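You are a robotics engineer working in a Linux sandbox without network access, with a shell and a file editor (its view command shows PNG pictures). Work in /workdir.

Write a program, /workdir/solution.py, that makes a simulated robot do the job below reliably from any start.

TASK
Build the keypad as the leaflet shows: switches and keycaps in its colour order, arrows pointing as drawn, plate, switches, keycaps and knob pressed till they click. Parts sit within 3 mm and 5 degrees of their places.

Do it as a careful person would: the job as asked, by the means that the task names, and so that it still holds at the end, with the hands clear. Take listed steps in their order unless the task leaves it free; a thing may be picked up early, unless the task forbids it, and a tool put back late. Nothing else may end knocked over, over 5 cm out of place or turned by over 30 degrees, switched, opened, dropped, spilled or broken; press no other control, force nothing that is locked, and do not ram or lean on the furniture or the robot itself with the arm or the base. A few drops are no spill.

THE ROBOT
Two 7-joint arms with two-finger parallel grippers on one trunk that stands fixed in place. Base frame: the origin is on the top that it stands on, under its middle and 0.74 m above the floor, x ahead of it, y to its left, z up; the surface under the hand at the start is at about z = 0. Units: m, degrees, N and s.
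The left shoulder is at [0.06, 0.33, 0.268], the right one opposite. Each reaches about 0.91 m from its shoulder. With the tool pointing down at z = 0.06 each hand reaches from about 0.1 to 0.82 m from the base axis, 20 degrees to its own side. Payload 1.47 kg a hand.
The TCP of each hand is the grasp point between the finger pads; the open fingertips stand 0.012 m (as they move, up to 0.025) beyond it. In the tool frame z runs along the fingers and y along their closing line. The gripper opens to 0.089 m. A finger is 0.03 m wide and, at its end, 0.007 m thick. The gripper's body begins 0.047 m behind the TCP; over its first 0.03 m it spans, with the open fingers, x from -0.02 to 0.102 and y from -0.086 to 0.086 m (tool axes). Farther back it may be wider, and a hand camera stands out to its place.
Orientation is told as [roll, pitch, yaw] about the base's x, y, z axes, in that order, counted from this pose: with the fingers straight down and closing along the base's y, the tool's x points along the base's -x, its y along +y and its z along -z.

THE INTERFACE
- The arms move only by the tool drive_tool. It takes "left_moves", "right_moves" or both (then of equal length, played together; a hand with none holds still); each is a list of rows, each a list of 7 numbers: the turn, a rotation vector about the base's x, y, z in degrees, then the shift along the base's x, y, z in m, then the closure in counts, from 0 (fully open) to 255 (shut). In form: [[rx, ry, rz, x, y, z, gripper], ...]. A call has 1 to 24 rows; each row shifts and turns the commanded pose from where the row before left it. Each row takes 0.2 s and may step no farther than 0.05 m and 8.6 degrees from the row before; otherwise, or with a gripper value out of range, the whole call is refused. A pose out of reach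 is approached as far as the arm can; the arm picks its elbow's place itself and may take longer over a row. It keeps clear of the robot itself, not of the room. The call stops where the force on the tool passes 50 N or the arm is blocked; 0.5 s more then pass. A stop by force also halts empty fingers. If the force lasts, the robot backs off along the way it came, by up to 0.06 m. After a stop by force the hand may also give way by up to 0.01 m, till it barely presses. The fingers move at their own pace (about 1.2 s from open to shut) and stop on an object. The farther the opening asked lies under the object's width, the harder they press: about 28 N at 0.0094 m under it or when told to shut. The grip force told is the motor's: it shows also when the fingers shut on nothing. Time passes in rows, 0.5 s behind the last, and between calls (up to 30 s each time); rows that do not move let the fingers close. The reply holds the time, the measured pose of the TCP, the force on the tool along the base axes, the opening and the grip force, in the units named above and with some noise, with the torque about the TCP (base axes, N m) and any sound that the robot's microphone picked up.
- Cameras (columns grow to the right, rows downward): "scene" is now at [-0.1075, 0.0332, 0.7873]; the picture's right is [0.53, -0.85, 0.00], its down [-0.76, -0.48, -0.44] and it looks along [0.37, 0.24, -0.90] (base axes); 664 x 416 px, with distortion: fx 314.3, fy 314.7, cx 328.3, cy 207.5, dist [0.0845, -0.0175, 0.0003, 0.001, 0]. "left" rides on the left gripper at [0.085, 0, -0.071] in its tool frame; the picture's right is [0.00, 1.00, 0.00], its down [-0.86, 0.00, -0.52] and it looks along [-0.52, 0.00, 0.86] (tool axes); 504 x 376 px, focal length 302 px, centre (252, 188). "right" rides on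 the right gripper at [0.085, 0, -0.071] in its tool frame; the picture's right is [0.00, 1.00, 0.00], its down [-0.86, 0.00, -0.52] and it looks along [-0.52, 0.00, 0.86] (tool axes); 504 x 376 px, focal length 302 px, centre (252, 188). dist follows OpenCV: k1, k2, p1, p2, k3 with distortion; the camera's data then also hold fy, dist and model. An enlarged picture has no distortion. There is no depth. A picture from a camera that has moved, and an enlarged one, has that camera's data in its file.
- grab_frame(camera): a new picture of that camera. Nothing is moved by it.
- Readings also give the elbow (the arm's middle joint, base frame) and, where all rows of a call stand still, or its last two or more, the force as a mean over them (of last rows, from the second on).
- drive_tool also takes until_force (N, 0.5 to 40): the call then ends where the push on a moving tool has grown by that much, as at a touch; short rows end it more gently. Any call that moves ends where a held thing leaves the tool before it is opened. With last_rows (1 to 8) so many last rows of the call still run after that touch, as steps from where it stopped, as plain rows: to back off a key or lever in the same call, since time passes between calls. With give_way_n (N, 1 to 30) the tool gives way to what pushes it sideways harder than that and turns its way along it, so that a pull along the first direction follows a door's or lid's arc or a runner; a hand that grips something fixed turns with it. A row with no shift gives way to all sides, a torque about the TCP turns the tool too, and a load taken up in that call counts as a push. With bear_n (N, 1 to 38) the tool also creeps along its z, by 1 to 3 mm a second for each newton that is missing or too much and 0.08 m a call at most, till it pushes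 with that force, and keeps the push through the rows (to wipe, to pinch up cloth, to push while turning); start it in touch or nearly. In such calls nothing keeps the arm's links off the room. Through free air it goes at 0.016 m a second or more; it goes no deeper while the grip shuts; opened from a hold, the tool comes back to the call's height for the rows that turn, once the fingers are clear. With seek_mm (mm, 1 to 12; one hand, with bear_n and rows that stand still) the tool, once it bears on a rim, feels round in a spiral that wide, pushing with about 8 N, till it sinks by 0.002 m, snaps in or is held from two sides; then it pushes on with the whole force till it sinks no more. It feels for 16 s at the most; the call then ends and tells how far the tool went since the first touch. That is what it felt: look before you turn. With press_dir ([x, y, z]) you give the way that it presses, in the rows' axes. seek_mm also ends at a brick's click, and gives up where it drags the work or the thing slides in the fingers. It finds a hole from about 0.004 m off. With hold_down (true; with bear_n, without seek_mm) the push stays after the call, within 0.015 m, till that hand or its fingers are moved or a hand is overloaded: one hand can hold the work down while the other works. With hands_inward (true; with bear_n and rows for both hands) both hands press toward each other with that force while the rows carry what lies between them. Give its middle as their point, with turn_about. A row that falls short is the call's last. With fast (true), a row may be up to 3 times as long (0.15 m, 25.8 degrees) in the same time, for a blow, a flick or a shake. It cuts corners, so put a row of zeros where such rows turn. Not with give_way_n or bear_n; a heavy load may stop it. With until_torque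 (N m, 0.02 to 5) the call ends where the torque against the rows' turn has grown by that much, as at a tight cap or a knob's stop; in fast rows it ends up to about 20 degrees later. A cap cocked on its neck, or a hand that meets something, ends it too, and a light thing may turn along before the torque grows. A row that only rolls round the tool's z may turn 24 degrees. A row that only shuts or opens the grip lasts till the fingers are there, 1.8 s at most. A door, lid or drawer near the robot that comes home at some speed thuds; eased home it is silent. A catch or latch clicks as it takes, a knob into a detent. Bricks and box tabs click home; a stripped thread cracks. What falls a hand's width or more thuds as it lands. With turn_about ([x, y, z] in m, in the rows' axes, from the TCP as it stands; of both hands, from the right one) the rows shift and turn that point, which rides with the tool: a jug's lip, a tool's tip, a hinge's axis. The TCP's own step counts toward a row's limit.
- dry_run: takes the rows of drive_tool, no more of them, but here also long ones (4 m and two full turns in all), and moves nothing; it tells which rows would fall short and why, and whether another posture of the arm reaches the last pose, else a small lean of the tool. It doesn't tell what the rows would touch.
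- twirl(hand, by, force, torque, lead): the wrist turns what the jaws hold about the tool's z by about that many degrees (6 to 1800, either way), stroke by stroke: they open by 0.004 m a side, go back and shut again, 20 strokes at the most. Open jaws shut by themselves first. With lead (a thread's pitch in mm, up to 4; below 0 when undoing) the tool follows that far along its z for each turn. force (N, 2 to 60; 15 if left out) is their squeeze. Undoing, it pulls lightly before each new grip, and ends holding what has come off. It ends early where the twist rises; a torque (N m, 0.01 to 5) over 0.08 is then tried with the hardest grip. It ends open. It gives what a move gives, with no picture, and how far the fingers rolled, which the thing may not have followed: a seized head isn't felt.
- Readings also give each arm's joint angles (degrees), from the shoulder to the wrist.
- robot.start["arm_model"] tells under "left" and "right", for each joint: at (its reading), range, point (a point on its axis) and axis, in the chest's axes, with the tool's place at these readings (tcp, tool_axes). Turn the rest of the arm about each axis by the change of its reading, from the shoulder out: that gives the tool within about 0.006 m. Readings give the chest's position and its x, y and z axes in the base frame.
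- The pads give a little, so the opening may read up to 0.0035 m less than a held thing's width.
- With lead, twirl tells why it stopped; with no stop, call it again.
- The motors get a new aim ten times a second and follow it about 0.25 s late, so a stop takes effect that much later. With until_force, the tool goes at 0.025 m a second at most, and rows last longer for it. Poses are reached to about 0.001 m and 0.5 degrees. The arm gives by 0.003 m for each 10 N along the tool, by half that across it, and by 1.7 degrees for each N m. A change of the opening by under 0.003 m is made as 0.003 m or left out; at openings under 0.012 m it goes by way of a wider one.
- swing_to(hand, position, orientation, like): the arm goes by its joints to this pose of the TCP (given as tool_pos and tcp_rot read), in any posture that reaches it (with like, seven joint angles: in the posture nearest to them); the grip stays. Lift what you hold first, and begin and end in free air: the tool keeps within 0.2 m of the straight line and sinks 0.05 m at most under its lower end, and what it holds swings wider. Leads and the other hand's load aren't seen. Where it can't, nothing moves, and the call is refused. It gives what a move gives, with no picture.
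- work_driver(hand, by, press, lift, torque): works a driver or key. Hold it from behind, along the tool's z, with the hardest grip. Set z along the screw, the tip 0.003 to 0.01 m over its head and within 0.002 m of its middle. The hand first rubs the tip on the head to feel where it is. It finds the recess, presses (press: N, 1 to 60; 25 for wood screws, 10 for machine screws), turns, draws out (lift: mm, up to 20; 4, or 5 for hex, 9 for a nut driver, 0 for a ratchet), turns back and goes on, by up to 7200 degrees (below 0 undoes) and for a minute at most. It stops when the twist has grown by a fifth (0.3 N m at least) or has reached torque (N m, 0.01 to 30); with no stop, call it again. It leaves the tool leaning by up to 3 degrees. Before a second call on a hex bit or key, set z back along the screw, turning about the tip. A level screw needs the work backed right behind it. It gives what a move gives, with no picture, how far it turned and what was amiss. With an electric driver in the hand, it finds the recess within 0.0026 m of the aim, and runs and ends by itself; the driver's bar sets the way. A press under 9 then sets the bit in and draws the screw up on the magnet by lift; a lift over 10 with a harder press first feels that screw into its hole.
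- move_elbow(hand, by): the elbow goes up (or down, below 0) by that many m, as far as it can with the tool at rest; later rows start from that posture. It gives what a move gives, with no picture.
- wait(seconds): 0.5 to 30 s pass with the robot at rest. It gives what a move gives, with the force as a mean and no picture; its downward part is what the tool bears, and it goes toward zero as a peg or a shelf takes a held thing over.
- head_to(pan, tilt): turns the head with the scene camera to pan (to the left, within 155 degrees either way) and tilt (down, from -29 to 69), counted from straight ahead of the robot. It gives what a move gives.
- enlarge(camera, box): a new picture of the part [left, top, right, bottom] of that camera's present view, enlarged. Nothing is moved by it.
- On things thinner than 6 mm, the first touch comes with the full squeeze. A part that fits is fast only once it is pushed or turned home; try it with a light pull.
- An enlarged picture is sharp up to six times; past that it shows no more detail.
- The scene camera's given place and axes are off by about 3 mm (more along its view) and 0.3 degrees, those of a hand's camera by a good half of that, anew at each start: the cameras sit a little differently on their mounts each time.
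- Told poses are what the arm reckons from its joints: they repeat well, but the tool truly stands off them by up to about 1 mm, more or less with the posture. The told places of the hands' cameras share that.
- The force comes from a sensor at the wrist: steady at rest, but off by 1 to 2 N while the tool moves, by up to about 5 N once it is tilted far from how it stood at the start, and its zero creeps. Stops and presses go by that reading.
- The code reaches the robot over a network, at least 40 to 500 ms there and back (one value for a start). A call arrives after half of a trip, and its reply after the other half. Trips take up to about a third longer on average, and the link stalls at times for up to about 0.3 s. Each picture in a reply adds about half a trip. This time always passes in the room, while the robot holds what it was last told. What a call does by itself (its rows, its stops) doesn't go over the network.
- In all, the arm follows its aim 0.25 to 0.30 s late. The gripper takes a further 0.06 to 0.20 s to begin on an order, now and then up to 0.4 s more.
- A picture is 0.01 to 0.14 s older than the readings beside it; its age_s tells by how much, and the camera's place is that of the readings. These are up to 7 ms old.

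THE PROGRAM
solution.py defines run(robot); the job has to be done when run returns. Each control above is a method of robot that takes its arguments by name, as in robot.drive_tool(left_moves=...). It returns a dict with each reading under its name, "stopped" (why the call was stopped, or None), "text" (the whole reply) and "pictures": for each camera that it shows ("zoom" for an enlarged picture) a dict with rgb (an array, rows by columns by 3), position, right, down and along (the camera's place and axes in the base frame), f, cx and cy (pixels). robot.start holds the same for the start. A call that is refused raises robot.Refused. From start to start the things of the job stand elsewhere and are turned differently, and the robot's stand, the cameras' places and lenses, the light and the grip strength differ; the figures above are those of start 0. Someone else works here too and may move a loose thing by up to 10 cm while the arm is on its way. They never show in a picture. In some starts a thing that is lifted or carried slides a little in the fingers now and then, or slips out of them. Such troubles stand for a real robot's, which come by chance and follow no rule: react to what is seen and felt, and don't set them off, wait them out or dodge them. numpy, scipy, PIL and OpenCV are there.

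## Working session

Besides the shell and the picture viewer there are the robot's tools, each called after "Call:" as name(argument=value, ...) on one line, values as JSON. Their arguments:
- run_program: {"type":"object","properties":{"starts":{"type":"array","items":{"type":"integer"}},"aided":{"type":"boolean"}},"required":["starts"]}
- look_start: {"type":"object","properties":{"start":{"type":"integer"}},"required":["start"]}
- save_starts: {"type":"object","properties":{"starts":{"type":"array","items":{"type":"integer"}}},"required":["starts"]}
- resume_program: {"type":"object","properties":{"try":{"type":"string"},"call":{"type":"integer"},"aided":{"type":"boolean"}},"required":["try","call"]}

Start 0 reads:
t: 0.0
left_tool_pos: [0.3551, 0.4993, 0.2775]
left_tcp_rot: [0.0, 0.0, -0.1]
left_wrist_force: [0.0, 0.0, 0.0]
left_moment: [0.0, 0.0, 0.0]
left_opening: 0.0888
left_gripper_force: 0.1
left_joint angles: [-39.9, -27.2, 8.3, 134.3, 4.0, 72.7, 146.3]
left_elbow: [-0.0019, 0.268, 0.552]
right_tool_pos: [0.3885, 0.0517, 0.2853]
right_tcp_rot: [0.0, 0.0, -0.1]
right_wrist_force: [0.0, 0.0, 0.0]
right_moment: [0.0, 0.0, 0.0]
right_opening: 0.0888
right_gripper_force: 0.0
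right_joint angles: [45.6, 4.8, 3.9, 101.7, -0.4, 73.4, -130.4]
right_elbow: [0.1108, -0.273, 0.5559]
chest position: [0.0, -0.0, 0.268]
chest axes: [[1.0, -0.0004, 0.0], [0.0004, 1.0, 0.0], [0.0, 0.0, 1.0]]
head pan, tilt: [32.3, 63.8]
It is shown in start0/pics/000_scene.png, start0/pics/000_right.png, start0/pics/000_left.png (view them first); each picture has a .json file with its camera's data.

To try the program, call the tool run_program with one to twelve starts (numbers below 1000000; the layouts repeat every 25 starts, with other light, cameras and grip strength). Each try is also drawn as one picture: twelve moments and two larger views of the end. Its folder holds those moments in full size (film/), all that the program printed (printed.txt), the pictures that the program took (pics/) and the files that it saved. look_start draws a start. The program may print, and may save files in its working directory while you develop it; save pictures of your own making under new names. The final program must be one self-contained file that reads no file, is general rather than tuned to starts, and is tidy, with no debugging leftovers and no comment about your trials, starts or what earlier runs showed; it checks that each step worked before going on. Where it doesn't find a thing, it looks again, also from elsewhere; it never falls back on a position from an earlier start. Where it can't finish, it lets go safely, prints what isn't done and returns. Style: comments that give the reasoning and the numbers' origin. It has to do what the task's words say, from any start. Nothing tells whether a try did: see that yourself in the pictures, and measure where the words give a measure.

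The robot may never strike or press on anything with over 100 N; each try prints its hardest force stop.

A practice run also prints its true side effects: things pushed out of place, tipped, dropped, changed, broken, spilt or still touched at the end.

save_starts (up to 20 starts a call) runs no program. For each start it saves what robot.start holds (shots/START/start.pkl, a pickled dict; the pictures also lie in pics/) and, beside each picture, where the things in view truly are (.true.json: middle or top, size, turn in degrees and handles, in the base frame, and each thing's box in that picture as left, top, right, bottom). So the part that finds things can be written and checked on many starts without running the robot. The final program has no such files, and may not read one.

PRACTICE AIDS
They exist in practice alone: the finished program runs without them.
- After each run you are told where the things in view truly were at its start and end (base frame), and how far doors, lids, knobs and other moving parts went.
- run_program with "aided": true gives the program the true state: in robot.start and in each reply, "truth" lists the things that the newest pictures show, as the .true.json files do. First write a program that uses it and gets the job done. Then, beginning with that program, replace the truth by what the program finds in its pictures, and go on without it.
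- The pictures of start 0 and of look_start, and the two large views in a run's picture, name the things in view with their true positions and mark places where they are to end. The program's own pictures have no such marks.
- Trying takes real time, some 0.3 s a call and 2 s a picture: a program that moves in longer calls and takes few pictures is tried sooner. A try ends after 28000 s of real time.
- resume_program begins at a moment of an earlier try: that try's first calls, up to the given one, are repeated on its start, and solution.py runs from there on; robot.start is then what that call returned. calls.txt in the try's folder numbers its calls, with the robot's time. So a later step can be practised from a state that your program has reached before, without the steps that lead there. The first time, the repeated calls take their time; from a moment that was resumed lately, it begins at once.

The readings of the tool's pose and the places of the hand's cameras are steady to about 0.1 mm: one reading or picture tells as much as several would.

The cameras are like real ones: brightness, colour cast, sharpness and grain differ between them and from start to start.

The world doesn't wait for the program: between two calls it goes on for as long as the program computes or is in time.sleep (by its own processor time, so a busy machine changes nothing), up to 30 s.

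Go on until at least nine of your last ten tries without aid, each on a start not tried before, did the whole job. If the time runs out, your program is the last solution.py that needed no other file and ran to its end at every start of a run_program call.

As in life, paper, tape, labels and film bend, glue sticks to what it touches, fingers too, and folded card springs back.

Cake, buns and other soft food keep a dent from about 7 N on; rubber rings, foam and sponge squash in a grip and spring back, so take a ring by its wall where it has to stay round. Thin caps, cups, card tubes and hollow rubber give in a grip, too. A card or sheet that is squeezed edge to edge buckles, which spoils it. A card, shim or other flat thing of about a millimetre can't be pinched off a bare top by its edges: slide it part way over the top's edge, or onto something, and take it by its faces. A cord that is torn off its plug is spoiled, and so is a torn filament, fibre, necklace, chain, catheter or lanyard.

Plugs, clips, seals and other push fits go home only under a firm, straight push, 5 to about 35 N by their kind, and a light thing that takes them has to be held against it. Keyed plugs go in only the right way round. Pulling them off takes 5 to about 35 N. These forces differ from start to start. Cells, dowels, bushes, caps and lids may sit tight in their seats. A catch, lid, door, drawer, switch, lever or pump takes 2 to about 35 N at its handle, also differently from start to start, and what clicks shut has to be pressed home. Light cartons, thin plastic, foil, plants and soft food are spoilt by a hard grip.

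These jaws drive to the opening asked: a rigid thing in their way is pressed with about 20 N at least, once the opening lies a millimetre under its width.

```bash
cd /workdir; ls -laR . | head -50; cat start0/pics/*.json; nproc; free -g; python3 --version
```

```text
.:
total 16
drwxr-xr-x  4 agent agent 4096 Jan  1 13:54 .
drwxr-xr-x 22 root  root  4096 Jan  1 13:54 ..
drwxr-xr-x  2 agent agent 4096 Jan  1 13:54 pics
drwxr-xr-x  3 agent agent 4096 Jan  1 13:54 start0

./pics:
total 8
drwxr-xr-x 2 agent agent 4096 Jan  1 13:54 .
drwxr-xr-x 4 agent agent 4096 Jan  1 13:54 ..

./start0:
total 12
drwxr-xr-x 3 agent agent 4096 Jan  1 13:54 .
drwxr-xr-x 4 agent agent 4096 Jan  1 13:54 ..
drwxr-xr-x 2 agent agent 4096 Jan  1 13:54 pics

./start0/pics:
total 940
drwxr-xr-x 2 agent agent   4096 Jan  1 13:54 .
drwxr-xr-x 3 agent agent   4096 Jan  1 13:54 ..
-rw-r--r-- 1 agent agent    194 Jan  1  1970 000_left.json
-rw-r--r-- 1 agent agent 261589 Jan  1  1970 000_left.png
-rw-r--r-- 1 agent agent    195 Jan  1  1970 000_right.json
-rw-r--r-- 1 agent agent 279317 Jan  1  1970 000_right.png
-rw-r--r-- 1 agent agent    275 Jan  1  1970 000_scene.json
-rw-r--r-- 1 agent agent 397183 Jan  1  1970 000_scene.png
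{"position": [0.2703, 0.4991, 0.348], "right": [0.0023, 1.0, 0.0004], "down": [0.8562, -0.0021, 0.5165], "along": [0.5165, -0.0009, -0.8562], "f": 301.6, "cx": 252.0, "cy": 188.0, "age_s": 0.02}{"position": [0.3024, 0.0531, 0.3555], "right": [0.0018, 1.0, 0.0013], "down": [0.8558, -0.0023, 0.5173], "along": [0.5174, 0.0002, -0.8558], "f": 301.6, "cx": 252.0, "cy": 188.0, "age_s": 0.032}{"position": [-0.1075, 0.0332, 0.7873], "right": [0.5338, -0.8456, 0.0], "down": [-0.759, -0.4791, -0.4409], "along": [0.3728, 0.2354, -0.8975], "f": 314.3, "cx": 328.3, "cy": 207.5, "fy": 314.7, "dist": [0.0845, -0.0175, 0.0003, 0.001, 0], "model": "radial", "age_s": 0.051}2
               total        used        free      shared  buff/cache   available
Mem:               3           0           3           0           0           3
Swap:              0           0           0
Python 3.13.15
```

View /workdir/start0/pics/000_scene.png

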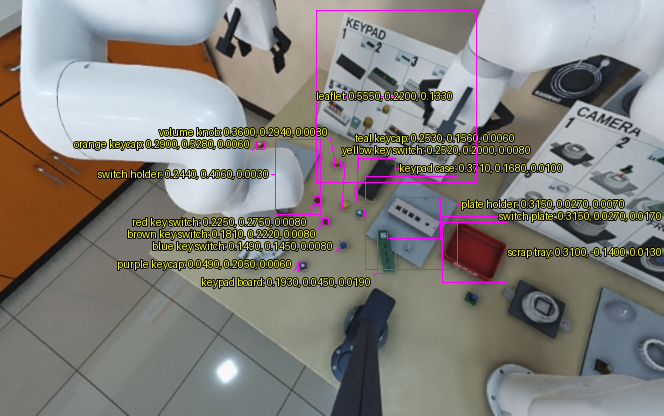

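View /workdir/start0/pics/000_right.png

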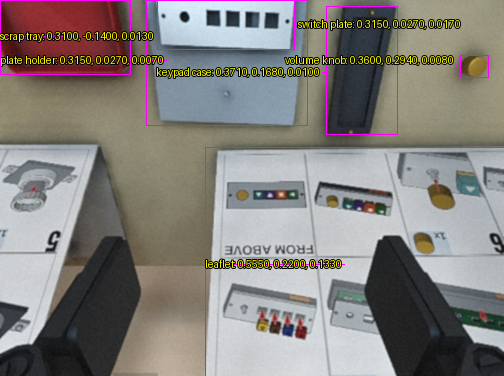

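View /workdir/start0/pics/000_left.png

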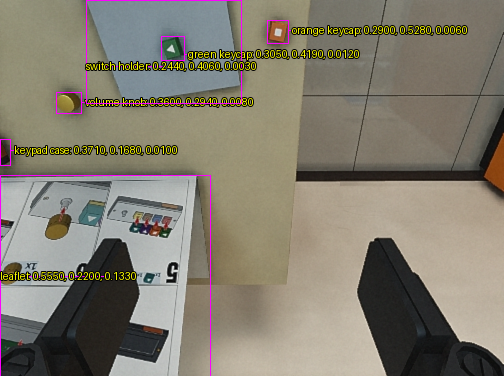

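Call:
save_starts(starts=[0,1,2,3,4,5,6,7,8,9,10,11])

```text
shots/0: start.pkl, pics/000_scene.true.json, pics/000_right.true.json, pics/000_left.true.json
shots/1: start.pkl, pics/000_scene.true.json, pics/000_right.true.json, pics/000_left.true.json
shots/2: start.pkl, pics/000_scene.true.json, pics/000_right.true.json, pics/000_left.true.json
shots/3: start.pkl, pics/000_scene.true.json, pics/000_right.true.json, pics/000_left.true.json
shots/4: start.pkl, pics/000_scene.true.json, pics/000_right.true.json, pics/000_left.true.json
shots/5: start.pkl, pics/000_scene.true.json, pics/000_right.true.json, pics/000_left.true.json
shots/6: start.pkl, pics/000_scene.true.json, pics/000_right.true.json, pics/000_left.true.json
shots/7: start.pkl, pics/000_scene.true.json, pics/000_right.true.json, pics/000_left.true.json
shots/8: start.pkl, pics/000_scene.true.json, pics/000_right.true.json, pics/000_left.true.json
shots/9: start.pkl, pics/000_scene.true.json, pics/000_right.true.json, pics/000_left.true.json
shots/10: start.pkl, pics/000_scene.true.json, pics/000_right.true.json, pics/000_left.true.json
shots/11: start.pkl, pics/000_scene.true.json, pics/000_right.true.json, pics/000_left.true.json
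```

Call:
look_start(start=1)

```text
t: 0.0
left_tool_pos: [0.4488, 0.4834, 0.27]
left_tcp_rot: [0.0, 0.0, -0.1]
left_wrist_force: [0.0, 0.0, 0.0]
left_moment: [0.0, 0.0, 0.0]
left_opening: 0.0888
left_gripper_force: 0.0
left_joint angles: [-71.2, -16.5, 44.7, 121.8, 12.2, 70.5, 148.1]
left_elbow: [0.0799, 0.273, 0.56]
right_tool_pos: [0.3872, 0.0591, 0.3119]
right_tcp_rot: [0.0, 0.0, 0.0]
right_wrist_force: [0.0, 0.0, 0.0]
right_moment: [0.0, 0.0, 0.0]
right_opening: 0.0888
right_gripper_force: 0.1
right_joint angles: [45.8, 5.7, 4.4, 96.3, -0.4, 78.0, -129.7]
right_elbow: [0.1139, -0.2691, 0.5541]
chest position: [0.0, -0.0, 0.2681]
chest axes: [[1.0, -0.0004, 0.0], [0.0004, 1.0, 0.0], [0.0, 0.0, 1.0]]
head pan, tilt: [19.7, 64.3]
pictures: runs/002_start1/pics/000_scene.png, runs/002_start1/pics/000_right.png, runs/002_start1/pics/000_left.png
```

```bash
cd /workdir; ls -R shots/0; cat shots/0/pics/000_scene.true.json; echo; python3 -c "
import pickle
d=pickle.load(open('shots/0/start.pkl','rb'))
for k,v in d.items():
    if k=='pictures':
        for c,p in v.items(): print(c,{a:(b if a!='rgb' else b.shape) for a,b in p.items()})
    else: print(k,repr(v))
"
```

```text
shots/0:
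pics
start.pkl

shots/0/pics:
000_left.json
000_left.png
000_left.true.json
000_right.json
000_right.png
000_right.true.json
000_scene.json
000_scene.png
000_scene.true.json
{"time_s": 0.0, "things": [{"name": "keypad case", "centre": [0.371, 0.168, 0.01], "size": [0.132, 0.05, 0.021], "yaw": 180.0, "tilt": 0, "foot_top_z": [0.0, 0.021], "box": [357, 158, 395, 201]}, {"name": "keypad board", "centre": [0.193, 0.045, 0.019], "size": [0.11, 0.03, 0.02], "yaw": 38.0, "tilt": 10, "foot_top_z": [0.0, 0.038], "box": [377, 229, 395, 273]}, {"name": "switch plate", "centre": [0.315, 0.027, 0.017], "size": [0.13, 0.05, 0.005], "yaw": -92.0, "tilt": 0, "foot_top_z": [0.014, 0.019], "box": [387, 197, 440, 238]}, {"name": "red key switch", "centre": [0.225, 0.275, 0.008], "size": [0.016, 0.016, 0.015], "yaw": 83.0, "tilt": 0, "foot_top_z": [0.0, 0.015], "box": [313, 196, 321, 204]}, {"name": "blue key switch", "centre": [0.149, 0.145, 0.008], "size": [0.016, 0.016, 0.015], "yaw": 142.0, "tilt": 0, "foot_top_z": [0.0, 0.015], "box": [339, 241, 347, 249]}, {"name": "brown key switch", "centre": [0.181, 0.222, 0.008], "size": [0.016, 0.016, 0.015], "yaw": 28.0, "tilt": 0, "foot_top_z": [0.0, 0.015], "box": [322, 218, 328, 225]}, {"name": "yellow key switch", "centre": [0.252, 0.2, 0.008], "size": [0.016, 0.016, 0.015], "yaw": -101.0, "tilt": 0, "foot_top_z": [0.0, 0.015], "box": [342, 201, 349, 209]}, {"name": "green keycap", "centre": [0.305, 0.419, 0.012], "size": [0.018, 0.018, 0.011], "yaw": -76.0, "tilt": 0, "foot_top_z": [0.006, 0.017]}, {"name": "orange keycap", "centre": [0.29, 0.528, 0.006], "size": [0.018, 0.018, 0.011], "yaw": 170.0, "tilt": 0, "foot_top_z": [0.0, 0.011], "box": [256, 141, 264, 149]}, {"name": "purple keycap", "centre": [0.049, 0.205, 0.006], "size": [0.018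, 0.018, 0.011], "yaw": 142.0, "tilt": 0, "foot_top_z": [0.0, 0.011], "box": [298, 261, 307, 271]}, {"name": "teal keycap", "centre": [0.253, 0.156, 0.006], "size": [0.018, 0.018, 0.011], "yaw": -74.0, "tilt": 0, "foot_top_z": [0.0, 0.011], "box": [355, 209, 364, 217]}, {"name": "volume knob", "centre": [0.36, 0.294, 0.008], "size": [0.02, 0.02, 0.015], "yaw": -83.0, "tilt": 0, "foot_top_z": [0.0, 0.015], "box": [334, 159, 340, 167]}, {"name": "plate holder", "centre": [0.315, 0.027, 0.007], "size": [0.16, 0.22, 0.014], "yaw": -92.0, "tilt": 0, "foot_top_z": [0.0, 0.014], "box": [365, 176, 457, 269]}, {"name": "leaflet", "centre": [0.555, 0.22, 0.133], "size": [0.42, 0.193, 0.265], "yaw": -89.0, "tilt": 0, "foot_top_z": [0.0, 0.265], "box": [316, 10, 476, 182]}, {"name": "switch holder", "centre": [0.244, 0.406, 0.003], "size": [0.135, 0.22, 0.006], "yaw": -82.0, "tilt": 0, "foot_top_z": [0.0, 0.006], "box": [275, 139, 320, 214]}, {"name": "scrap tray", "centre": [0.31, -0.14, 0.013], "size": [0.12, 0.11, 0.026], "yaw": -90.0, "tilt": 0, "foot_top_z": [0.0, 0.026], "box": [442, 222, 507, 282]}]}
stopped None
text 't: 0.0\nleft_tool_pos: [0.3551, 0.4993, 0.2775]\nleft_tcp_rot: [0.0, 0.0, -0.1]\nleft_wrist_force: [0.0, 0.0, 0.0]\nleft_moment: [0.0, 0.0, 0.0]\nleft_opening: 0.0888\nleft_gripper_force: 0.1\nleft_joint angles: [-39.9, -27.2, 8.3, 134.3, 4.0, 72.7, 146.3]\nleft_elbow: [-0.0019, 0.268, 0.552]\nright_tool_pos: [0.3885, 0.0517, 0.2853]\nright_tcp_rot: [0.0, 0.0, -0.1]\nright_wrist_force: [0.0, 0.0, 0.0]\nright_moment: [0.0, 0.0, 0.0]\nright_opening: 0.0888\nright_gripper_force: 0.0\nright_joint angles: [45.6, 4.8, 3.9, 101.7, -0.4, 73.4, -130.4]\nright_elbow: [0.1108, -0.273, 0.5559]\nchest position: [0.0, -0.0, 0.268]\nchest axes: [[1.0, -0.0004, 0.0], [0.0004,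 1.0, 0.0], [0.0, 0.0, 1.0]]\nhead pan, tilt: [32.3, 63.8]'
t 0.0
left_tool_pos [0.3551, 0.4993, 0.2775]
left_tcp_rot [0.0, 0.0, -0.1]
left_wrist_force [0.0, 0.0, 0.0]
left_moment [0.0, 0.0, 0.0]
left_opening 0.0888
left_gripper_force 0.1
left_joint angles [-39.9, -27.2, 8.3, 134.3, 4.0, 72.7, 146.3]
left_elbow [-0.0019, 0.268, 0.552]
right_tool_pos [0.3885, 0.0517, 0.2853]
right_tcp_rot [0.0, 0.0, -0.1]
right_wrist_force [0.0, 0.0, 0.0]
right_moment [0.0, 0.0, 0.0]
right_opening 0.0888
right_gripper_force 0.0
right_joint angles [45.6, 4.8, 3.9, 101.7, -0.4, 73.4, -130.4]
right_elbow [0.1108, -0.273, 0.5559]
chest position [0.0, -0.0, 0.268]
chest axes [[1.0, -0.0004, 0.0], [0.0004, 1.0, 0.0], [0.0, 0.0, 1.0]]
head pan, tilt [32.3, 63.8]
scene {'position': array([-0.1075,  0.0332,  0.7873]), 'right': array([ 0.5338, -0.8456,  0.    ]), 'down': array([-0.759 , -0.4791, -0.4409]), 'along': array([ 0.3728,  0.2354, -0.8975]), 'f': 314.3, 'cx': 328.3, 'cy': 207.5, 'fy': 314.7, 'dist': array([ 0.0845, -0.0175,  0.0003,  0.001 ,  0.    ]), 'model': 'radial', 'age_s': 0.051, 'rgb': (416, 664, 3)}
right {'position': array([0.3024, 0.0531, 0.3555]), 'right': array([0.0018, 1.    , 0.0013]), 'down': array([ 0.8558, -0.0023,  0.5173]), 'along': array([ 5.174e-01,  2.000e-04, -8.558e-01]), 'f': 301.6, 'cx': 252.0, 'cy': 188.0, 'age_s': 0.032, 'rgb': (376, 504, 3)}
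left {'position': array([0.2703, 0.4991, 0.348 ]), 'right': array([2.3e-03, 1.0e+00, 4.0e-04]), 'down': array([ 0.8562, -0.0021,  0.5165]), 'along': array([ 0.5165, -0.0009, -0.8562]), 'f': 301.6, 'cx': 252.0, 'cy': 188.0, 'age_s': 0.02, 'rgb': (376, 504, 3)}
arm_model {'left': {'at': [-39.89, -27.23, 8.33, 134.33, 3.98, 72.69, 146.31], 'range': [[-175.0, 175.0], [-116.0, 118.0], [-175.0, 175.0], [-3.0, 181.0], [-175.0, 175.0], [-95.0, 178.0], [-175.0, 175.0]], 'point': [[0.06, 0.33, 0.0], [0.06, 0.33, 0.0], [-0.0429, 0.244, 0.2606], [-0.0025, 0.2678, 0.2843], [0.2918, 0.4573, 0.2563], [0.2918, 0.4573, 0.2563], [0.355, 0.4994, 0.1593]], 'axis': [[0.0, 0.0, -1.0], [-0.6413, 0.7673, 0.0], [0.3511, 0.2934, -0.8892], [-0.5357, 0.8418, 0.0663], [-0.7947, -0.5291, 0.2975], [-0.5542, 0.8324, 0.0], [0.0, 0.0, 1.0]], 'slides': [False, False, False, False, False, False, False], 'tcp': [0.355, 0.4994, 0.0095], 'tool_axes': [[-1.0, 0.0006, 0.0], [0.0006, 1.0, 0.0], [0.0, 0.0, -1.0]]}, 'right': {'at': [45.58, 4.85, 3.9, 101.71, -0.35, 73.4, -130.4], 'range': [[-175.0, 175.0], [-116.0, 118.0], [-175.0, 175.0], [-3.0, 181.0], [-175.0, 175.0], [-95.0, 178.0], [-175.0, 175.0]], 'point': [[0.06, -0.33, 0.0], [0.06, -0.33, 0.0], [0.0773, -0.3123, 0.292], [0.1113, -0.2725, 0.2876], [0.3389, -0.0061, 0.2643], [0.3389, -0.0061, 0.2643], [0.3882, 0.0518, 0.1674]], 'axis': [[0.0, 0.0, 1.0], [-0.7143, 0.6999, 0.0], [0.0591, 0.0604, 0.9964], [-0.7601, 0.6498, 0.0058], [0.6217, 0.7297, -0.2848], [-0.7612, 0.6485, -0.0001], [0.0006, 0.0005, -1.0]], 'slides': [False, False, False, False, False, False, False], 'tcp': [0.3883, 0.0519, 0.0176], 'tool_axes': [[-1.0, 0.0005, -0.0006], [0.0005, 1.0, 0.0005], [0.0006, 0.0005, -1.0]]}}
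```

View /workdir/runs/002_start1/pics/000_scene.png

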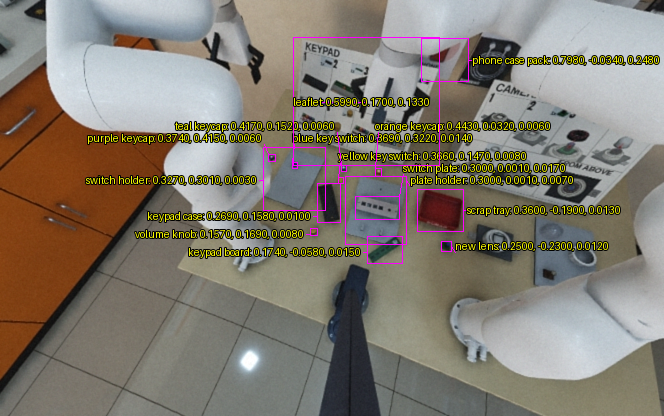

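```bash
cd /workdir; python3 - <<'E'
import json,glob
for s in range(12):
    seen={}
    for c in ['scene','left','right']:
        for t in json.load(open(f'shots/{s}/pics/000_{c}.true.json'))['things']:
            seen[t['name']]=t
    print('---',s)
    for n,t in seen.items():
        print(f"  {n:20s} {t['centre']} y{t['yaw']} t{t['tilt']} {t['foot_top_z']}", t['size'] if s<2 else '')
E
cat > solution.py <<'E'
import numpy as np
def run(robot):
    s=robot.start
    r=robot.drive_tool(right_moves=[[0,0,0,-0.01,-0.045,0.005,0]]*8, left_moves=[[0,0,0,0,0.02,0.005,0]]*8)
    print(r['text']); print(r.keys()); print(r['pictures'].keys())
    r=robot.head_to(pan=15,tilt=50)
    print(r['text']); print(r['pictures'].keys())
    r=robot.grab_frame(camera='scene')
    print(r['text']); print(r.keys())
    r=robot.enlarge(camera='scene',box=[220,50,440,200])
    print(r['text']); print({k:v for k,v in r['pictures']['zoom'].items() if k!='rgb'}, r['pictures']['zoom']['rgb'].shape)
E
```

```text
--- 0
  keypad case          [0.371, 0.168, 0.01] y180.0 t0 [0.0, 0.021] [0.132, 0.05, 0.021]
  keypad board         [0.193, 0.045, 0.019] y38.0 t10 [0.0, 0.038] [0.11, 0.03, 0.02]
  switch plate         [0.315, 0.027, 0.017] y-92.0 t0 [0.014, 0.019] [0.13, 0.05, 0.005]
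  red key switch       [0.225, 0.275, 0.008] y83.0 t0 [0.0, 0.015] [0.016, 0.016, 0.015]
  blue key switch      [0.149, 0.145, 0.008] y142.0 t0 [0.0, 0.015] [0.016, 0.016, 0.015]
  brown key switch     [0.181, 0.222, 0.008] y28.0 t0 [0.0, 0.015] [0.016, 0.016, 0.015]
  yellow key switch    [0.252, 0.2, 0.008] y-101.0 t0 [0.0, 0.015] [0.016, 0.016, 0.015]
  green keycap         [0.305, 0.419, 0.012] y-76.0 t0 [0.006, 0.017] [0.018, 0.018, 0.011]
  orange keycap        [0.29, 0.528, 0.006] y170.0 t0 [0.0, 0.011] [0.018, 0.018, 0.011]
  purple keycap        [0.049, 0.205, 0.006] y142.0 t0 [0.0, 0.011] [0.018, 0.018, 0.011]
  teal keycap          [0.253, 0.156, 0.006] y-74.0 t0 [0.0, 0.011] [0.018, 0.018, 0.011]
  volume knob          [0.36, 0.294, 0.008] y-83.0 t0 [0.0, 0.015] [0.02, 0.02, 0.015]
  plate holder         [0.315, 0.027, 0.007] y-92.0 t0 [0.0, 0.014] [0.16, 0.22, 0.014]
  leaflet              [0.555, 0.22, 0.133] y-89.0 t0 [0.0, 0.265] [0.42, 0.193, 0.265]
  switch holder        [0.244, 0.406, 0.003] y-82.0 t0 [0.0, 0.006] [0.135, 0.22, 0.006]
  scrap tray           [0.31, -0.14, 0.013] y-90.0 t0 [0.0, 0.026] [0.12, 0.11, 0.026]
--- 1
  keypad case          [0.269, 0.158, 0.01] y30.0 t0 [0.0, 0.021] [0.132, 0.05, 0.021]
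  keypad board         [0.174, -0.058, 0.015] y-38.0 t5 [0.0, 0.029] [0.11, 0.03, 0.02]
  switch plate         [0.3, 0.001, 0.017] y-86.0 t0 [0.014, 0.019] [0.13, 0.05, 0.005]
  blue key switch      [0.369, 0.322, 0.014] y151.0 t0 [0.006, 0.021] [0.016, 0.016, 0.015]
  yellow key switch    [0.366, 0.147, 0.008] y79.0 t0 [0.0, 0.015] [0.016, 0.016, 0.015]
  orange keycap        [0.443, 0.032, 0.006] y-84.0 t0 [0.0, 0.011] [0.018, 0.018, 0.011]
  purple keycap        [0.374, 0.415, 0.006] y151.0 t0 [0.0, 0.011] [0.018, 0.018, 0.011]
  teal keycap          [0.417, 0.152, 0.006] y-161.0 t0 [0.0, 0.011] [0.018, 0.018, 0.011]
  volume knob          [0.157, 0.169, 0.008] y171.0 t0 [0.0, 0.015] [0.02, 0.02, 0.015]
  plate holder         [0.3, 0.001, 0.007] y-86.0 t0 [0.0, 0.014] [0.16, 0.22, 0.014]
  leaflet              [0.599, 0.17, 0.133] y-90.0 t0 [0.0, 0.265] [0.42, 0.193, 0.265]
  switch holder        [0.327, 0.301, 0.003] y-93.0 t0 [0.0, 0.006] [0.135, 0.22, 0.006]
  scrap tray           [0.36, -0.19, 0.013] y-90.0 t0 [0.0, 0.026] [0.12, 0.11, 0.026]
  phone case pack      [0.798, -0.034, 0.248] y-90.0 t0 [0.138, 0.358] [0.125, 0.025, 0.22]
  new lens             [0.25, -0.23, 0.012] y-90.0 t0 [0.0, 0.024] [0.024, 0.024, 0.024]
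--- 2
  keypad case          [0.203, 0.164, 0.01] y5.0 t0 [0.0, 0.021] 
  keypad board         [0.112, -0.052, 0.017] y-121.0 t7 [0.0, 0.035] 
  switch plate         [0.217, 0.027, 0.017] y-96.0 t0 [0.014, 0.019] 
  red key switch       [0.372, 0.222, 0.008] y153.0 t0 [0.0, 0.015] 
  blue key switch      [0.325, 0.253, 0.008] y-65.0 t0 [0.0, 0.015] 
  brown key switch     [0.345, 0.421, 0.014] y9.0 t0 [0.006, 0.021] 
  green keycap         [0.332, 0.33, 0.012] y116.0 t0 [0.006, 0.017] 
  orange keycap        [0.058, 0.13, 0.006] y57.0 t0 [0.0, 0.011] 
  purple keycap        [0.306, 0.149, 0.006] y79.0 t0 [0.0, 0.011] 
  teal keycap          [0.277, 0.472, 0.006] y95.0 t0 [0.0, 0.011] 
  volume knob          [0.107, 0.203, 0.008] y-78.0 t0 [0.0, 0.015] 
  phone case pack      [0.698, -0.034, 0.248] y-90.0 t0 [0.138, 0.358] 
  leaflet              [0.499, 0.188, 0.133] y-90.0 t0 [0.0, 0.265] 
  earphone pack        [0.687, -0.187, 0.248] y-90.0 t0 [0.138, 0.358] 
  switch holder        [0.248, 0.359, 0.003] y-88.0 t0 [0.0, 0.006] 
  plate holder         [0.217, 0.027, 0.007] y-96.0 t0 [0.0, 0.014] 
--- 3
  keypad case          [0.268, 0.229, 0.01] y-77.0 t0 [0.0, 0.021] 
  keypad board         [0.38, 0.143, 0.014] y23.0 t6 [0.0, 0.028] 
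  switch plate         [0.27, 0.04, 0.017] y-90.0 t0 [0.014, 0.019] 
  red key switch       [0.168, 0.212, 0.008] y-166.0 t0 [0.0, 0.015] 
  blue key switch      [0.375, 0.363, 0.014] y176.0 t0 [0.006, 0.021] 
  brown key switch     [0.073, 0.248, 0.008] y38.0 t0 [0.0, 0.015] 
  yellow key switch    [0.119, 0.184, 0.008] y141.0 t0 [0.0, 0.015] 
  green keycap         [0.394, 0.4, 0.008] y15.0 t21 [0.0, 0.017] 
  orange keycap        [0.401, 0.282, 0.006] y88.0 t0 [0.0, 0.011] 
  volume knob          [0.151, 0.258, 0.008] y-22.0 t0 [0.0, 0.015] 
  phone case pack      [0.748, 0.016, 0.248] y-90.0 t0 [0.138, 0.358] 
  leaflet              [0.551, 0.23, 0.133] y-91.0 t0 [0.0, 0.265] 
  earphone pack        [0.738, -0.137, 0.248] y-90.0 t0 [0.138, 0.358] 
  switch holder        [0.272, 0.384, 0.003] y-91.0 t0 [0.0, 0.006] 
  plate holder         [0.27, 0.04, 0.007] y-90.0 t0 [0.0, 0.014] 
  scrap tray           [0.31, -0.14, 0.013] y-90.0 t0 [0.0, 0.026] 
--- 4
  keypad case          [0.311, 0.211, 0.01] y51.0 t0 [0.0, 0.021] 
  keypad board         [0.151, -0.026, 0.015] y-162.0 t5 [0.0, 0.03] 
  switch plate         [0.286, 0.036, 0.017] y-96.0 t0 [0.014, 0.019] 
  red key switch       [0.103, 0.238, 0.008] y94.0 t0 [0.0, 0.015] 
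  blue key switch      [0.406, 0.254, 0.008] y127.0 t0 [0.0, 0.015] 
  brown key switch     [0.198, 0.266, 0.008] y-129.0 t0 [0.0, 0.015] 
  orange keycap        [0.408, 0.488, 0.006] y25.0 t0 [0.0, 0.011] 
  teal keycap          [0.366, 0.328, 0.012] y-63.0 t0 [0.006, 0.017] 
  volume knob          [0.199, 0.186, 0.008] y11.0 t0 [0.0, 0.015] 
  phone case pack      [0.748, 0.016, 0.248] y-90.0 t0 [0.138, 0.358] 
  leaflet              [0.549, -0.35, 0.133] y-90.0 t0 [0.0, 0.265] 
  earphone pack        [0.738, -0.137, 0.248] y-90.0 t0 [0.138, 0.358] 
  plate holder         [0.286, 0.036, 0.007] y-96.0 t0 [0.0, 0.014] 
  switch holder        [0.27, 0.387, 0.003] y-90.0 t0 [0.0, 0.006] 
  scrap tray           [0.31, -0.14, 0.013] y-90.0 t0 [0.0, 0.026] 
--- 5
  keypad case          [0.298, 0.159, 0.01] y1.0 t0 [0.0, 0.021] 
  keypad board         [0.15, -0.001, 0.019] y-64.0 t21 [0.0, 0.038] 
  switch plate         [0.261, -0.026, 0.017] y-83.0 t0 [0.014, 0.019] 
  red key switch       [0.325, 0.224, 0.014] y169.0 t0 [0.006, 0.021] 
  blue key switch      [0.419, 0.21, 0.008] y121.0 t0 [0.0, 0.015] 
  brown key switch     [0.284, 0.278, 0.014] y-179.0 t0 [0.006, 0.021] 
  yellow key switch    [0.204, 0.101, 0.008] y-56.0 t0 [0.0, 0.015] 
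  green keycap         [0.059, 0.243, 0.006] y120.0 t0 [0.0, 0.011] 
  orange keycap        [0.197, 0.17, 0.006] y134.0 t0 [0.0, 0.011] 
  purple keycap        [0.387, 0.102, 0.006] y172.0 t0 [0.0, 0.011] 
  volume knob          [0.442, -0.125, 0.008] y-58.0 t0 [0.0, 0.015] 
  leaflet              [0.55, 0.124, 0.133] y-90.0 t0 [0.0, 0.265] 
  phone case pack      [0.748, -0.084, 0.248] y-90.0 t0 [0.138, 0.358] 
  plate holder         [0.261, -0.026, 0.007] y-83.0 t0 [0.0, 0.014] 
  earphone pack        [0.737, -0.237, 0.248] y-90.0 t0 [0.138, 0.358] 
  switch holder        [0.27, 0.287, 0.003] y-90.0 t0 [0.0, 0.006] 
--- 6
  keypad case          [0.307, 0.144, 0.01] y26.0 t0 [0.0, 0.021] 
  keypad board         [0.193, 0.291, 0.016] y-91.0 t0 [0.006, 0.027] 
  switch plate         [0.22, -0.01, 0.017] y-90.0 t0 [0.014, 0.019] 
  red key switch       [0.315, 0.238, 0.008] y158.0 t0 [0.0, 0.015] 
  brown key switch     [0.307, 0.461, 0.008] y121.0 t0 [0.0, 0.015] 
  yellow key switch    [0.072, 0.159, 0.008] y-42.0 t0 [0.0, 0.015] 
  green keycap         [0.238, 0.285, 0.012] y13.0 t0 [0.006, 0.017] 
  purple keycap        [0.202, 0.186, 0.006] y0.0 t0 [0.0, 0.011] 
  teal keycap          [0.117, 0.233, 0.006] y-111.0 t0 [0.0, 0.011] 
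  volume knob          [0.093, 0.102, 0.008] y-86.0 t0 [0.0, 0.015] 
  leaflet              [0.5, 0.187, 0.133] y-88.0 t0 [0.0, 0.265] 
  phone case pack      [0.703, 0.273, 0.488] y-90.0 t0 [0.378, 0.598] 
  card reader pack     [0.695, 0.12, 0.488] y-90.0 t0 [0.378, 0.598] 
  holder pack          [0.7, -0.034, 0.488] y-90.0 t0 [0.378, 0.598] 
  earphone pack        [0.687, -0.187, 0.248] y-90.0 t0 [0.138, 0.358] 
--- 7
  keypad case          [0.29, 0.224, 0.01] y-85.0 t0 [0.0, 0.021] 
  keypad board         [0.218, -0.041, 0.015] y92.0 t5 [0.0, 0.03] 
  switch plate         [0.308, 0.042, 0.017] y-97.0 t0 [0.014, 0.019] 
  red key switch       [0.353, 0.231, 0.008] y94.0 t0 [0.0, 0.015] 
  blue key switch      [0.396, 0.259, 0.008] y69.0 t0 [0.0, 0.015] 
  brown key switch     [0.288, 0.433, 0.014] y-118.0 t0 [0.006, 0.021] 
  yellow key switch    [0.211, 0.267, 0.008] y-152.0 t0 [0.0, 0.015] 
  green keycap         [0.129, 0.252, 0.006] y-30.0 t0 [0.0, 0.011] 
  purple keycap        [0.105, 0.09, 0.006] y162.0 t0 [0.0, 0.011] 
  teal keycap          [0.402, 0.194, 0.006] y91.0 t0 [0.0, 0.011] 
  volume knob          [0.146, 0.116, 0.008] y115.0 t0 [0.0, 0.015] 
  plate holder         [0.308, 0.042, 0.007] y-97.0 t0 [0.0, 0.014] 
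  leaflet              [0.54, 0.226, 0.133] y-90.0 t0 [0.0, 0.265] 
  switch holder        [0.26, 0.411, 0.003] y-76.0 t0 [0.0, 0.006] 
  scrap tray           [0.31, -0.14, 0.013] y-90.0 t0 [0.0, 0.026] 
  phone case pack      [0.748, 0.016, 0.248] y-90.0 t0 [0.138, 0.358] 
--- 8
  keypad case          [0.359, 0.181, 0.01] y-159.0 t0 [0.0, 0.021] 
  keypad board         [0.238, 0.153, 0.01] y-67.0 t0 [0.0, 0.021] 
  switch plate         [0.328, 0.018, 0.017] y-87.0 t0 [0.014, 0.019] 
  red key switch       [0.185, -0.02, 0.008] y98.0 t0 [0.0, 0.015] 
  green keycap         [0.122, 0.256, 0.006] y-96.0 t0 [0.0, 0.011] 
  orange keycap        [0.412, 0.304, 0.01] y21.0 t22 [0.0, 0.019] 
  purple keycap        [0.2, 0.241, 0.006] y-95.0 t0 [0.0, 0.011] 
  teal keycap          [0.404, 0.375, 0.012] y-106.0 t0 [0.006, 0.017] 
  volume knob          [0.172, 0.06, 0.008] y-92.0 t0 [0.0, 0.015] 
  leaflet              [0.567, 0.134, 0.133] y-90.0 t0 [0.0, 0.265] 
  plate holder         [0.328, 0.018, 0.007] y-87.0 t0 [0.0, 0.014] 
  switch holder        [0.301, 0.375, 0.003] y-93.0 t0 [0.0, 0.006] 
  phone case pack      [0.798, -0.034, 0.248] y-90.0 t0 [0.138, 0.358] 
  scrap tray           [0.36, -0.19, 0.013] y-90.0 t0 [0.0, 0.026] 
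  earphone pack        [0.787, -0.187, 0.248] y-90.0 t0 [0.138, 0.358] 
  holder pack          [0.8, -0.034, 0.488] y-90.0 t0 [0.378, 0.598] 
--- 9
  keypad case          [0.15, 0.261, 0.01] y89.0 t0 [0.0, 0.021] 
  keypad board         [0.196, -0.148, 0.02] y28.0 t10 [0.003, 0.038] 
  switch plate         [0.299, -0.101, 0.017] y-97.0 t0 [0.014, 0.019] 
  red key switch       [0.095, 0.099, 0.008] y-120.0 t0 [0.0, 0.015] 
  blue key switch      [0.268, 0.36, 0.008] y-170.0 t0 [0.0, 0.015] 
  brown key switch     [0.32, 0.264, 0.014] y-65.0 t0 [0.006, 0.021] 
  yellow key switch    [0.431, 0.077, 0.008] y64.0 t0 [0.0, 0.015] 
  green keycap         [0.136, -0.052, 0.006] y-161.0 t0 [0.0, 0.011] 
  orange keycap        [0.373, 0.019, 0.006] y86.0 t0 [0.0, 0.011] 
  purple keycap        [0.526, 0.352, 0.006] y-40.0 t0 [0.0, 0.011] 
  teal keycap          [0.382, 0.12, 0.006] y-166.0 t0 [0.0, 0.011] 
  volume knob          [0.14, 0.061, 0.008] y72.0 t0 [0.0, 0.015] 
  leaflet              [0.596, 0.106, 0.133] y-91.0 t0 [0.0, 0.265] 
  plate holder         [0.299, -0.101, 0.007] y-97.0 t0 [0.0, 0.014] 
  phone case pack      [0.798, -0.134, 0.248] y-90.0 t0 [0.138, 0.358] 
  switch holder        [0.318, 0.239, 0.003] y-91.0 t0 [0.0, 0.006] 
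--- 10
  keypad case          [0.403, 0.169, 0.01] y179.0 t0 [0.0, 0.021] 
  keypad board         [0.137, 0.205, 0.01] y17.0 t0 [0.0, 0.021] 
  switch plate         [0.302, -0.031, 0.017] y-90.0 t0 [0.014, 0.019] 
  red key switch       [0.274, 0.13, 0.008] y57.0 t0 [0.0, 0.015] 
  blue key switch      [0.145, 0.056, 0.008] y-15.0 t0 [0.0, 0.015] 
  brown key switch     [0.426, 0.337, 0.014] y-155.0 t0 [0.006, 0.021] 
  yellow key switch    [0.292, 0.181, 0.008] y-38.0 t0 [0.0, 0.015] 
  green keycap         [0.464, 0.273, 0.006] y-2.0 t0 [0.0, 0.011] 
  orange keycap        [0.431, 0.105, 0.006] y71.0 t0 [0.0, 0.011] 
  purple keycap        [0.195, 0.264, 0.006] y162.0 t0 [0.0, 0.011] 
  teal keycap          [0.15, 0.295, 0.006] y-134.0 t0 [0.0, 0.011] 
  volume knob          [0.297, 0.225, 0.008] y51.0 t0 [0.0, 0.015] 
  leaflet              [0.593, 0.115, 0.133] y-92.0 t0 [0.0, 0.265] 
  plate holder         [0.302, -0.031, 0.007] y-90.0 t0 [0.0, 0.014] 
  phone case pack      [0.798, -0.034, 0.248] y-90.0 t0 [0.138, 0.358] 
  scrap tray           [0.36, -0.19, 0.013] y-90.0 t0 [0.0, 0.026] 
--- 11
  keypad case          [0.323, 0.154, 0.01] y-170.0 t0 [0.0, 0.021] 
  keypad board         [0.195, 0.035, 0.013] y-89.0 t13 [0.0, 0.027] 
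  switch plate         [0.321, -0.023, 0.017] y-89.0 t0 [0.014, 0.019] 
  red key switch       [0.47, 0.409, 0.008] y-147.0 t0 [0.0, 0.015] 
  blue key switch      [0.373, 0.247, 0.008] y162.0 t0 [0.0, 0.015] 
  brown key switch     [0.228, 0.214, 0.008] y153.0 t0 [0.0, 0.015] 
  yellow key switch    [0.139, 0.137, 0.008] y24.0 t0 [0.0, 0.015] 
  green keycap         [0.2, 0.349, 0.009] y115.0 t16 [0.0, 0.017] 
  orange keycap        [0.441, 0.163, 0.006] y76.0 t0 [0.0, 0.011] 
  purple keycap        [0.161, 0.261, 0.006] y-63.0 t0 [0.0, 0.011] 
  teal keycap          [0.33, 0.305, 0.012] y28.0 t0 [0.006, 0.017] 
  volume knob          [0.328, 0.233, 0.008] y93.0 t0 [0.0, 0.015] 
  leaflet              [0.585, 0.099, 0.133] y-89.0 t0 [0.0, 0.265] 
  switch holder        [0.32, 0.337, 0.003] y-90.0 t0 [0.0, 0.006] 
  plate holder         [0.321, -0.023, 0.007] y-89.0 t0 [0.0, 0.014] 
  scrap tray           [0.36, -0.19, 0.013] y-90.0 t0 [0.0, 0.026] 
```

Call:
run_program(starts=[0], aided=true)

```text
start 0: the program ran to its end; ended at 4 s after 4 calls; force stops 0; side effects: none; picture: runs/003_start0/film.png
truly, at the start (base frame, m): keypad case middle [0.371, 0.168, 0.01], turned 180.0 degrees; keypad board middle [0.193, 0.045, 0.019], turned 38.0 degrees; switch plate middle [0.315, 0.027, 0.017], turned -92.0 degrees; red key switch middle [0.225, 0.275, 0.008], turned 83.0 degrees; blue key switch middle [0.149, 0.145, 0.008], turned 142.0 degrees; brown key switch middle [0.181, 0.222, 0.008], turned 28.0 degrees; yellow key switch middle [0.252, 0.2, 0.008], turned -101.0 degrees; green keycap middle [0.305, 0.419, 0.012], turned -76.0 degrees; orange keycap middle [0.29, 0.528, 0.006], turned 170.0 degrees; purple keycap middle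 [0.049, 0.205, 0.006], turned 142.0 degrees; teal keycap middle [0.253, 0.156, 0.006], turned -74.0 degrees; volume knob middle [0.36, 0.294, 0.008], turned -83.0 degrees; plate holder middle [0.315, 0.027, 0.007], turned -92.0 degrees; leaflet middle [0.555, 0.22, 0.133], turned -89.0 degrees; switch holder middle [0.244, 0.406, 0.003], turned -82.0 degrees; scrap tray middle [0.31, -0.14, 0.013], turned -90.0 degrees
truly, at the end (base frame, m): keypad case middle [0.371, 0.168, 0.01], turned 180.0 degrees; keypad board middle [0.193, 0.045, 0.019], turned 38.0 degrees; switch plate middle [0.315, 0.027, 0.017], turned -92.0 degrees; red key switch middle [0.225, 0.275, 0.008], turned 83.0 degrees; blue key switch middle [0.149, 0.145, 0.008], turned 142.0 degrees; brown key switch middle [0.181, 0.222, 0.008], turned 28.0 degrees; yellow key switch middle [0.252, 0.2, 0.008], turned -101.0 degrees; green keycap middle [0.305, 0.419, 0.012], turned -76.0 degrees; orange keycap middle [0.29, 0.528, 0.006], turned 170.0 degrees; purple keycap middle [0.049, 0.205, 0.006], turned 142.0 degrees; teal keycap middle [0.253, 0.156, 0.006], turned -74.0 degrees; volume knob middle [0.36, 0.294, 0.008], turned -83.0 degrees; clear dome middle [0.345, -0.453, 0.026], turned -90.0 degrees; leaflet middle [0.549, -0.35, 0.133], turned -90.0 degrees; new lens middle [0.2, -0.18, 0.012], turned -90.0 degrees; scrap tray middle [0.31, -0.14, 0.013], turned -90.0 degrees
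t: 3.0
left_tool_pos: [0.3549, 0.6596, 0.317]
left_tcp_rot: [0.0, 0.0, -0.1]
left_wrist_force: [0.1, -0.1, 0.0]
left_moment: [0.01, 0.01, 0.0]
left_opening: 0.0888
left_gripper_force: 0.1
left_joint angles: [-46.2, -7.2, -1.9, 110.2, -0.2, 77.0, 132.0]
left_elbow: [0.069, 0.3422, 0.5649]
right_tool_pos: [0.3085, -0.3078, 0.326]
right_tcp_rot: [0.0, -0.1, -0.1]
right_wrist_force: [-0.2, 0.0, 0.0]
right_moment: [-0.01, -0.03, 0.0]
right_opening: 0.0888
right_gripper_force: 0.0
right_joint angles: [31.1, -48.2, -16.2, 137.7, -12.0, 89.3, -159.7]
right_elbow: [-0.091, -0.438, 0.5012]
left joints allow a turn about the tool's z of: [310.0, -40.0]
right joints allow a turn about the tool's z of: [360.0, -100.0]
chest position: [0.0, -0.0, 0.268]
chest axes: [[1.0, 0.0, 0.0], [0.0, 1.0, 0.0], [0.0, 0.0, 1.0]]
head pan, tilt: [32.3, 63.8]
dict_keys(['stopped', 'text', 't', 'left_tool_pos', 'left_tcp_rot', 'left_wrist_force', 'left_moment', 'left_opening', 'left_gripper_force', 'left_joint angles', 'left_elbow', 'right_tool_pos', 'right_tcp_rot', 'right_wrist_force', 'right_moment', 'right_opening', 'right_gripper_force', 'right_joint angles', 'right_elbow', "left joints allow a turn about the tool's z of", "right joints allow a turn about the tool's z of", 'chest position', 'chest axes', 'head pan, tilt', 'truth', 'pictures'])
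dict_keys([])
t: 4.3
left_tool_pos: [0.3549, 0.6596, 0.317]
left_tcp_rot: [0.0, 0.0, -0.1]
left_wrist_force: [0.1, -0.1, 0.0]
left_moment: [0.01, 0.0, -0.01]
left_opening: 0.0888
left_gripper_force: 0.0
left_joint angles: [-46.2, -7.2, -1.9, 110.2, -0.2, 77.0, 132.0]
left_elbow: [0.069, 0.3422, 0.5649]
right_tool_pos: [0.3085, -0.3078, 0.3259]
right_tcp_rot: [0.0, 0.0, -0.1]
right_wrist_force: [-0.1, 0.0, 0.0]
right_moment: [0.0, 0.0, 0.0]
right_opening: 0.0888
right_gripper_force: 0.1
right_joint angles: [31.1, -48.2, -16.2, 137.7, -12.0, 89.3, -159.7]
right_elbow: [-0.091, -0.438, 0.5012]
chest position: [0.0, -0.0, 0.268]
chest axes: [[1.0, 0.0, 0.0], [0.0, 1.0, 0.0], [0.0, 0.0, 1.0]]
head pan, tilt: [15.0, 50.1]
dict_keys([])
taken
dict_keys(['stopped', 'text', 'taken', 'truth', 'pictures'])
2.82 times; it has an f, cx and cy of its own
{'position': array([-0.0857,  0.0199,  0.804 ]), 'right': array([ 0.2581, -0.9661,  0.    ]), 'down': array([-0.741 , -0.198 , -0.6416]), 'along': array([ 0.6199,  0.1656, -0.767 ]), 'f': 887.7, 'cx': 327.5, 'cy': 435.9, 'age_s': 0.043} (415, 664, 3)
```

```bash
cd /workdir; ls -R runs/003_start0; cat runs/003_start0/calls.txt
```

```text
runs/003_start0:
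calls.txt
film
film.png
pics
printed.txt
solution.py

runs/003_start0/film:
00_0s.png
01_0s.png
02_0s.png
03_4s.png
04_4s.png
05_4s.png
06_4s.png
07_4s.png
08_4s.png
09_4s.png
10_4s.png
11_4s.png

runs/003_start0/pics:
000_left.json
000_left.png
000_right.json
000_right.png
000_scene.json
000_scene.png
003_scene.json
003_scene.png
004_zoom.json
004_zoom.png
1 3.0 s drive_tool
2 4.3 s head_to
3 4.3 s grab_frame
4 4.4 s enlarge
```

View /workdir/runs/003_start0/film.png

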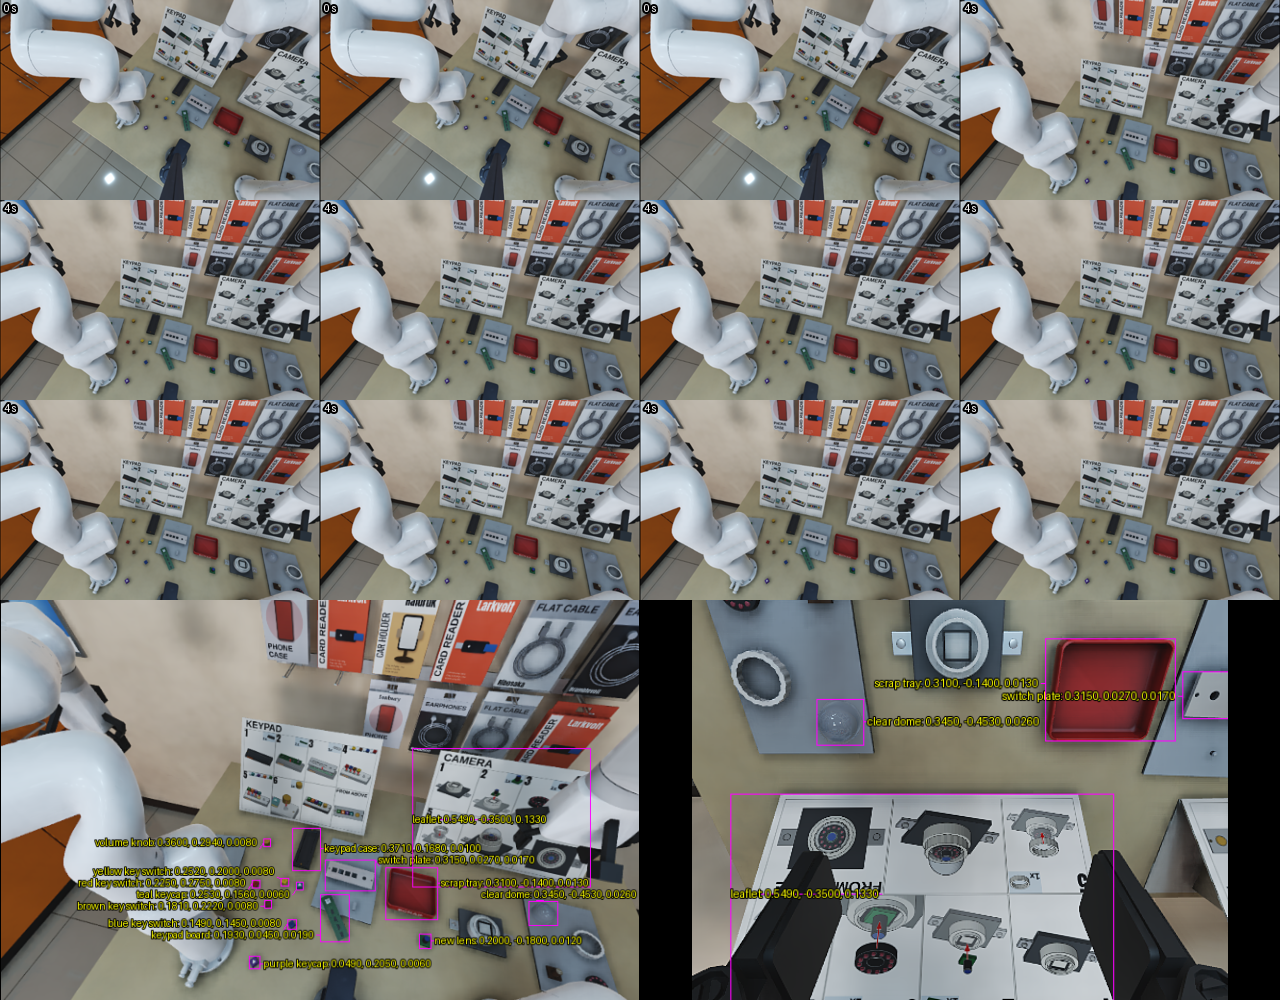

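View /workdir/runs/003_start0/pics/004_zoom.png

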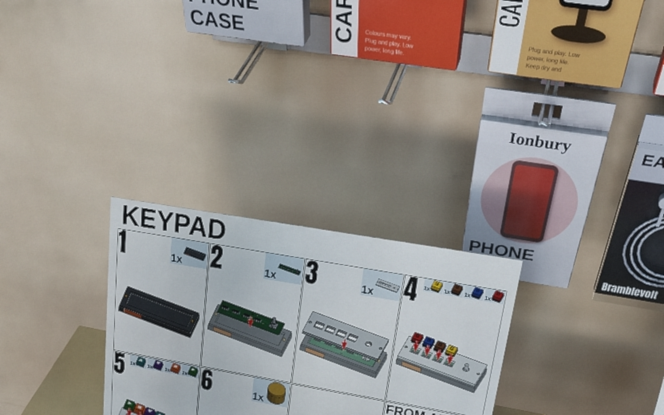

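View /workdir/runs/003_start0/pics/003_scene.png

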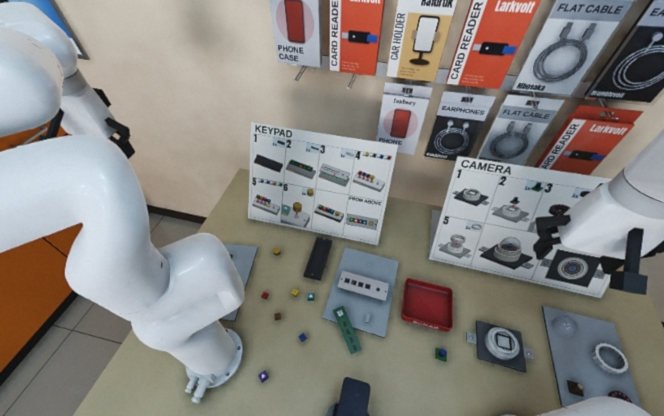

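```bash
cd /workdir; cat > solution.py <<'E'
import numpy as np
def run(robot):
    s=robot.start
    r=robot.drive_tool(right_moves=[[0,0,0,-0.01,-0.045,0.005,0]]*8, left_moves=[[0,0,0,0,0.02,0.005,0]]*8)
    r=robot.head_to(pan=15,tilt=50)
    for box in [[245,125,335,185],[310,135,400,195],[245,170,335,230],[305,185,395,245],[310,245,420,314],[310,290,420,359],[245,230,355,299],[235,280,345,349]]:
        r=robot.enlarge(camera='scene',box=box)
        print(r['text'], r['pictures']['zoom']['rgb'].shape)
E
```

```text
(no output)
```

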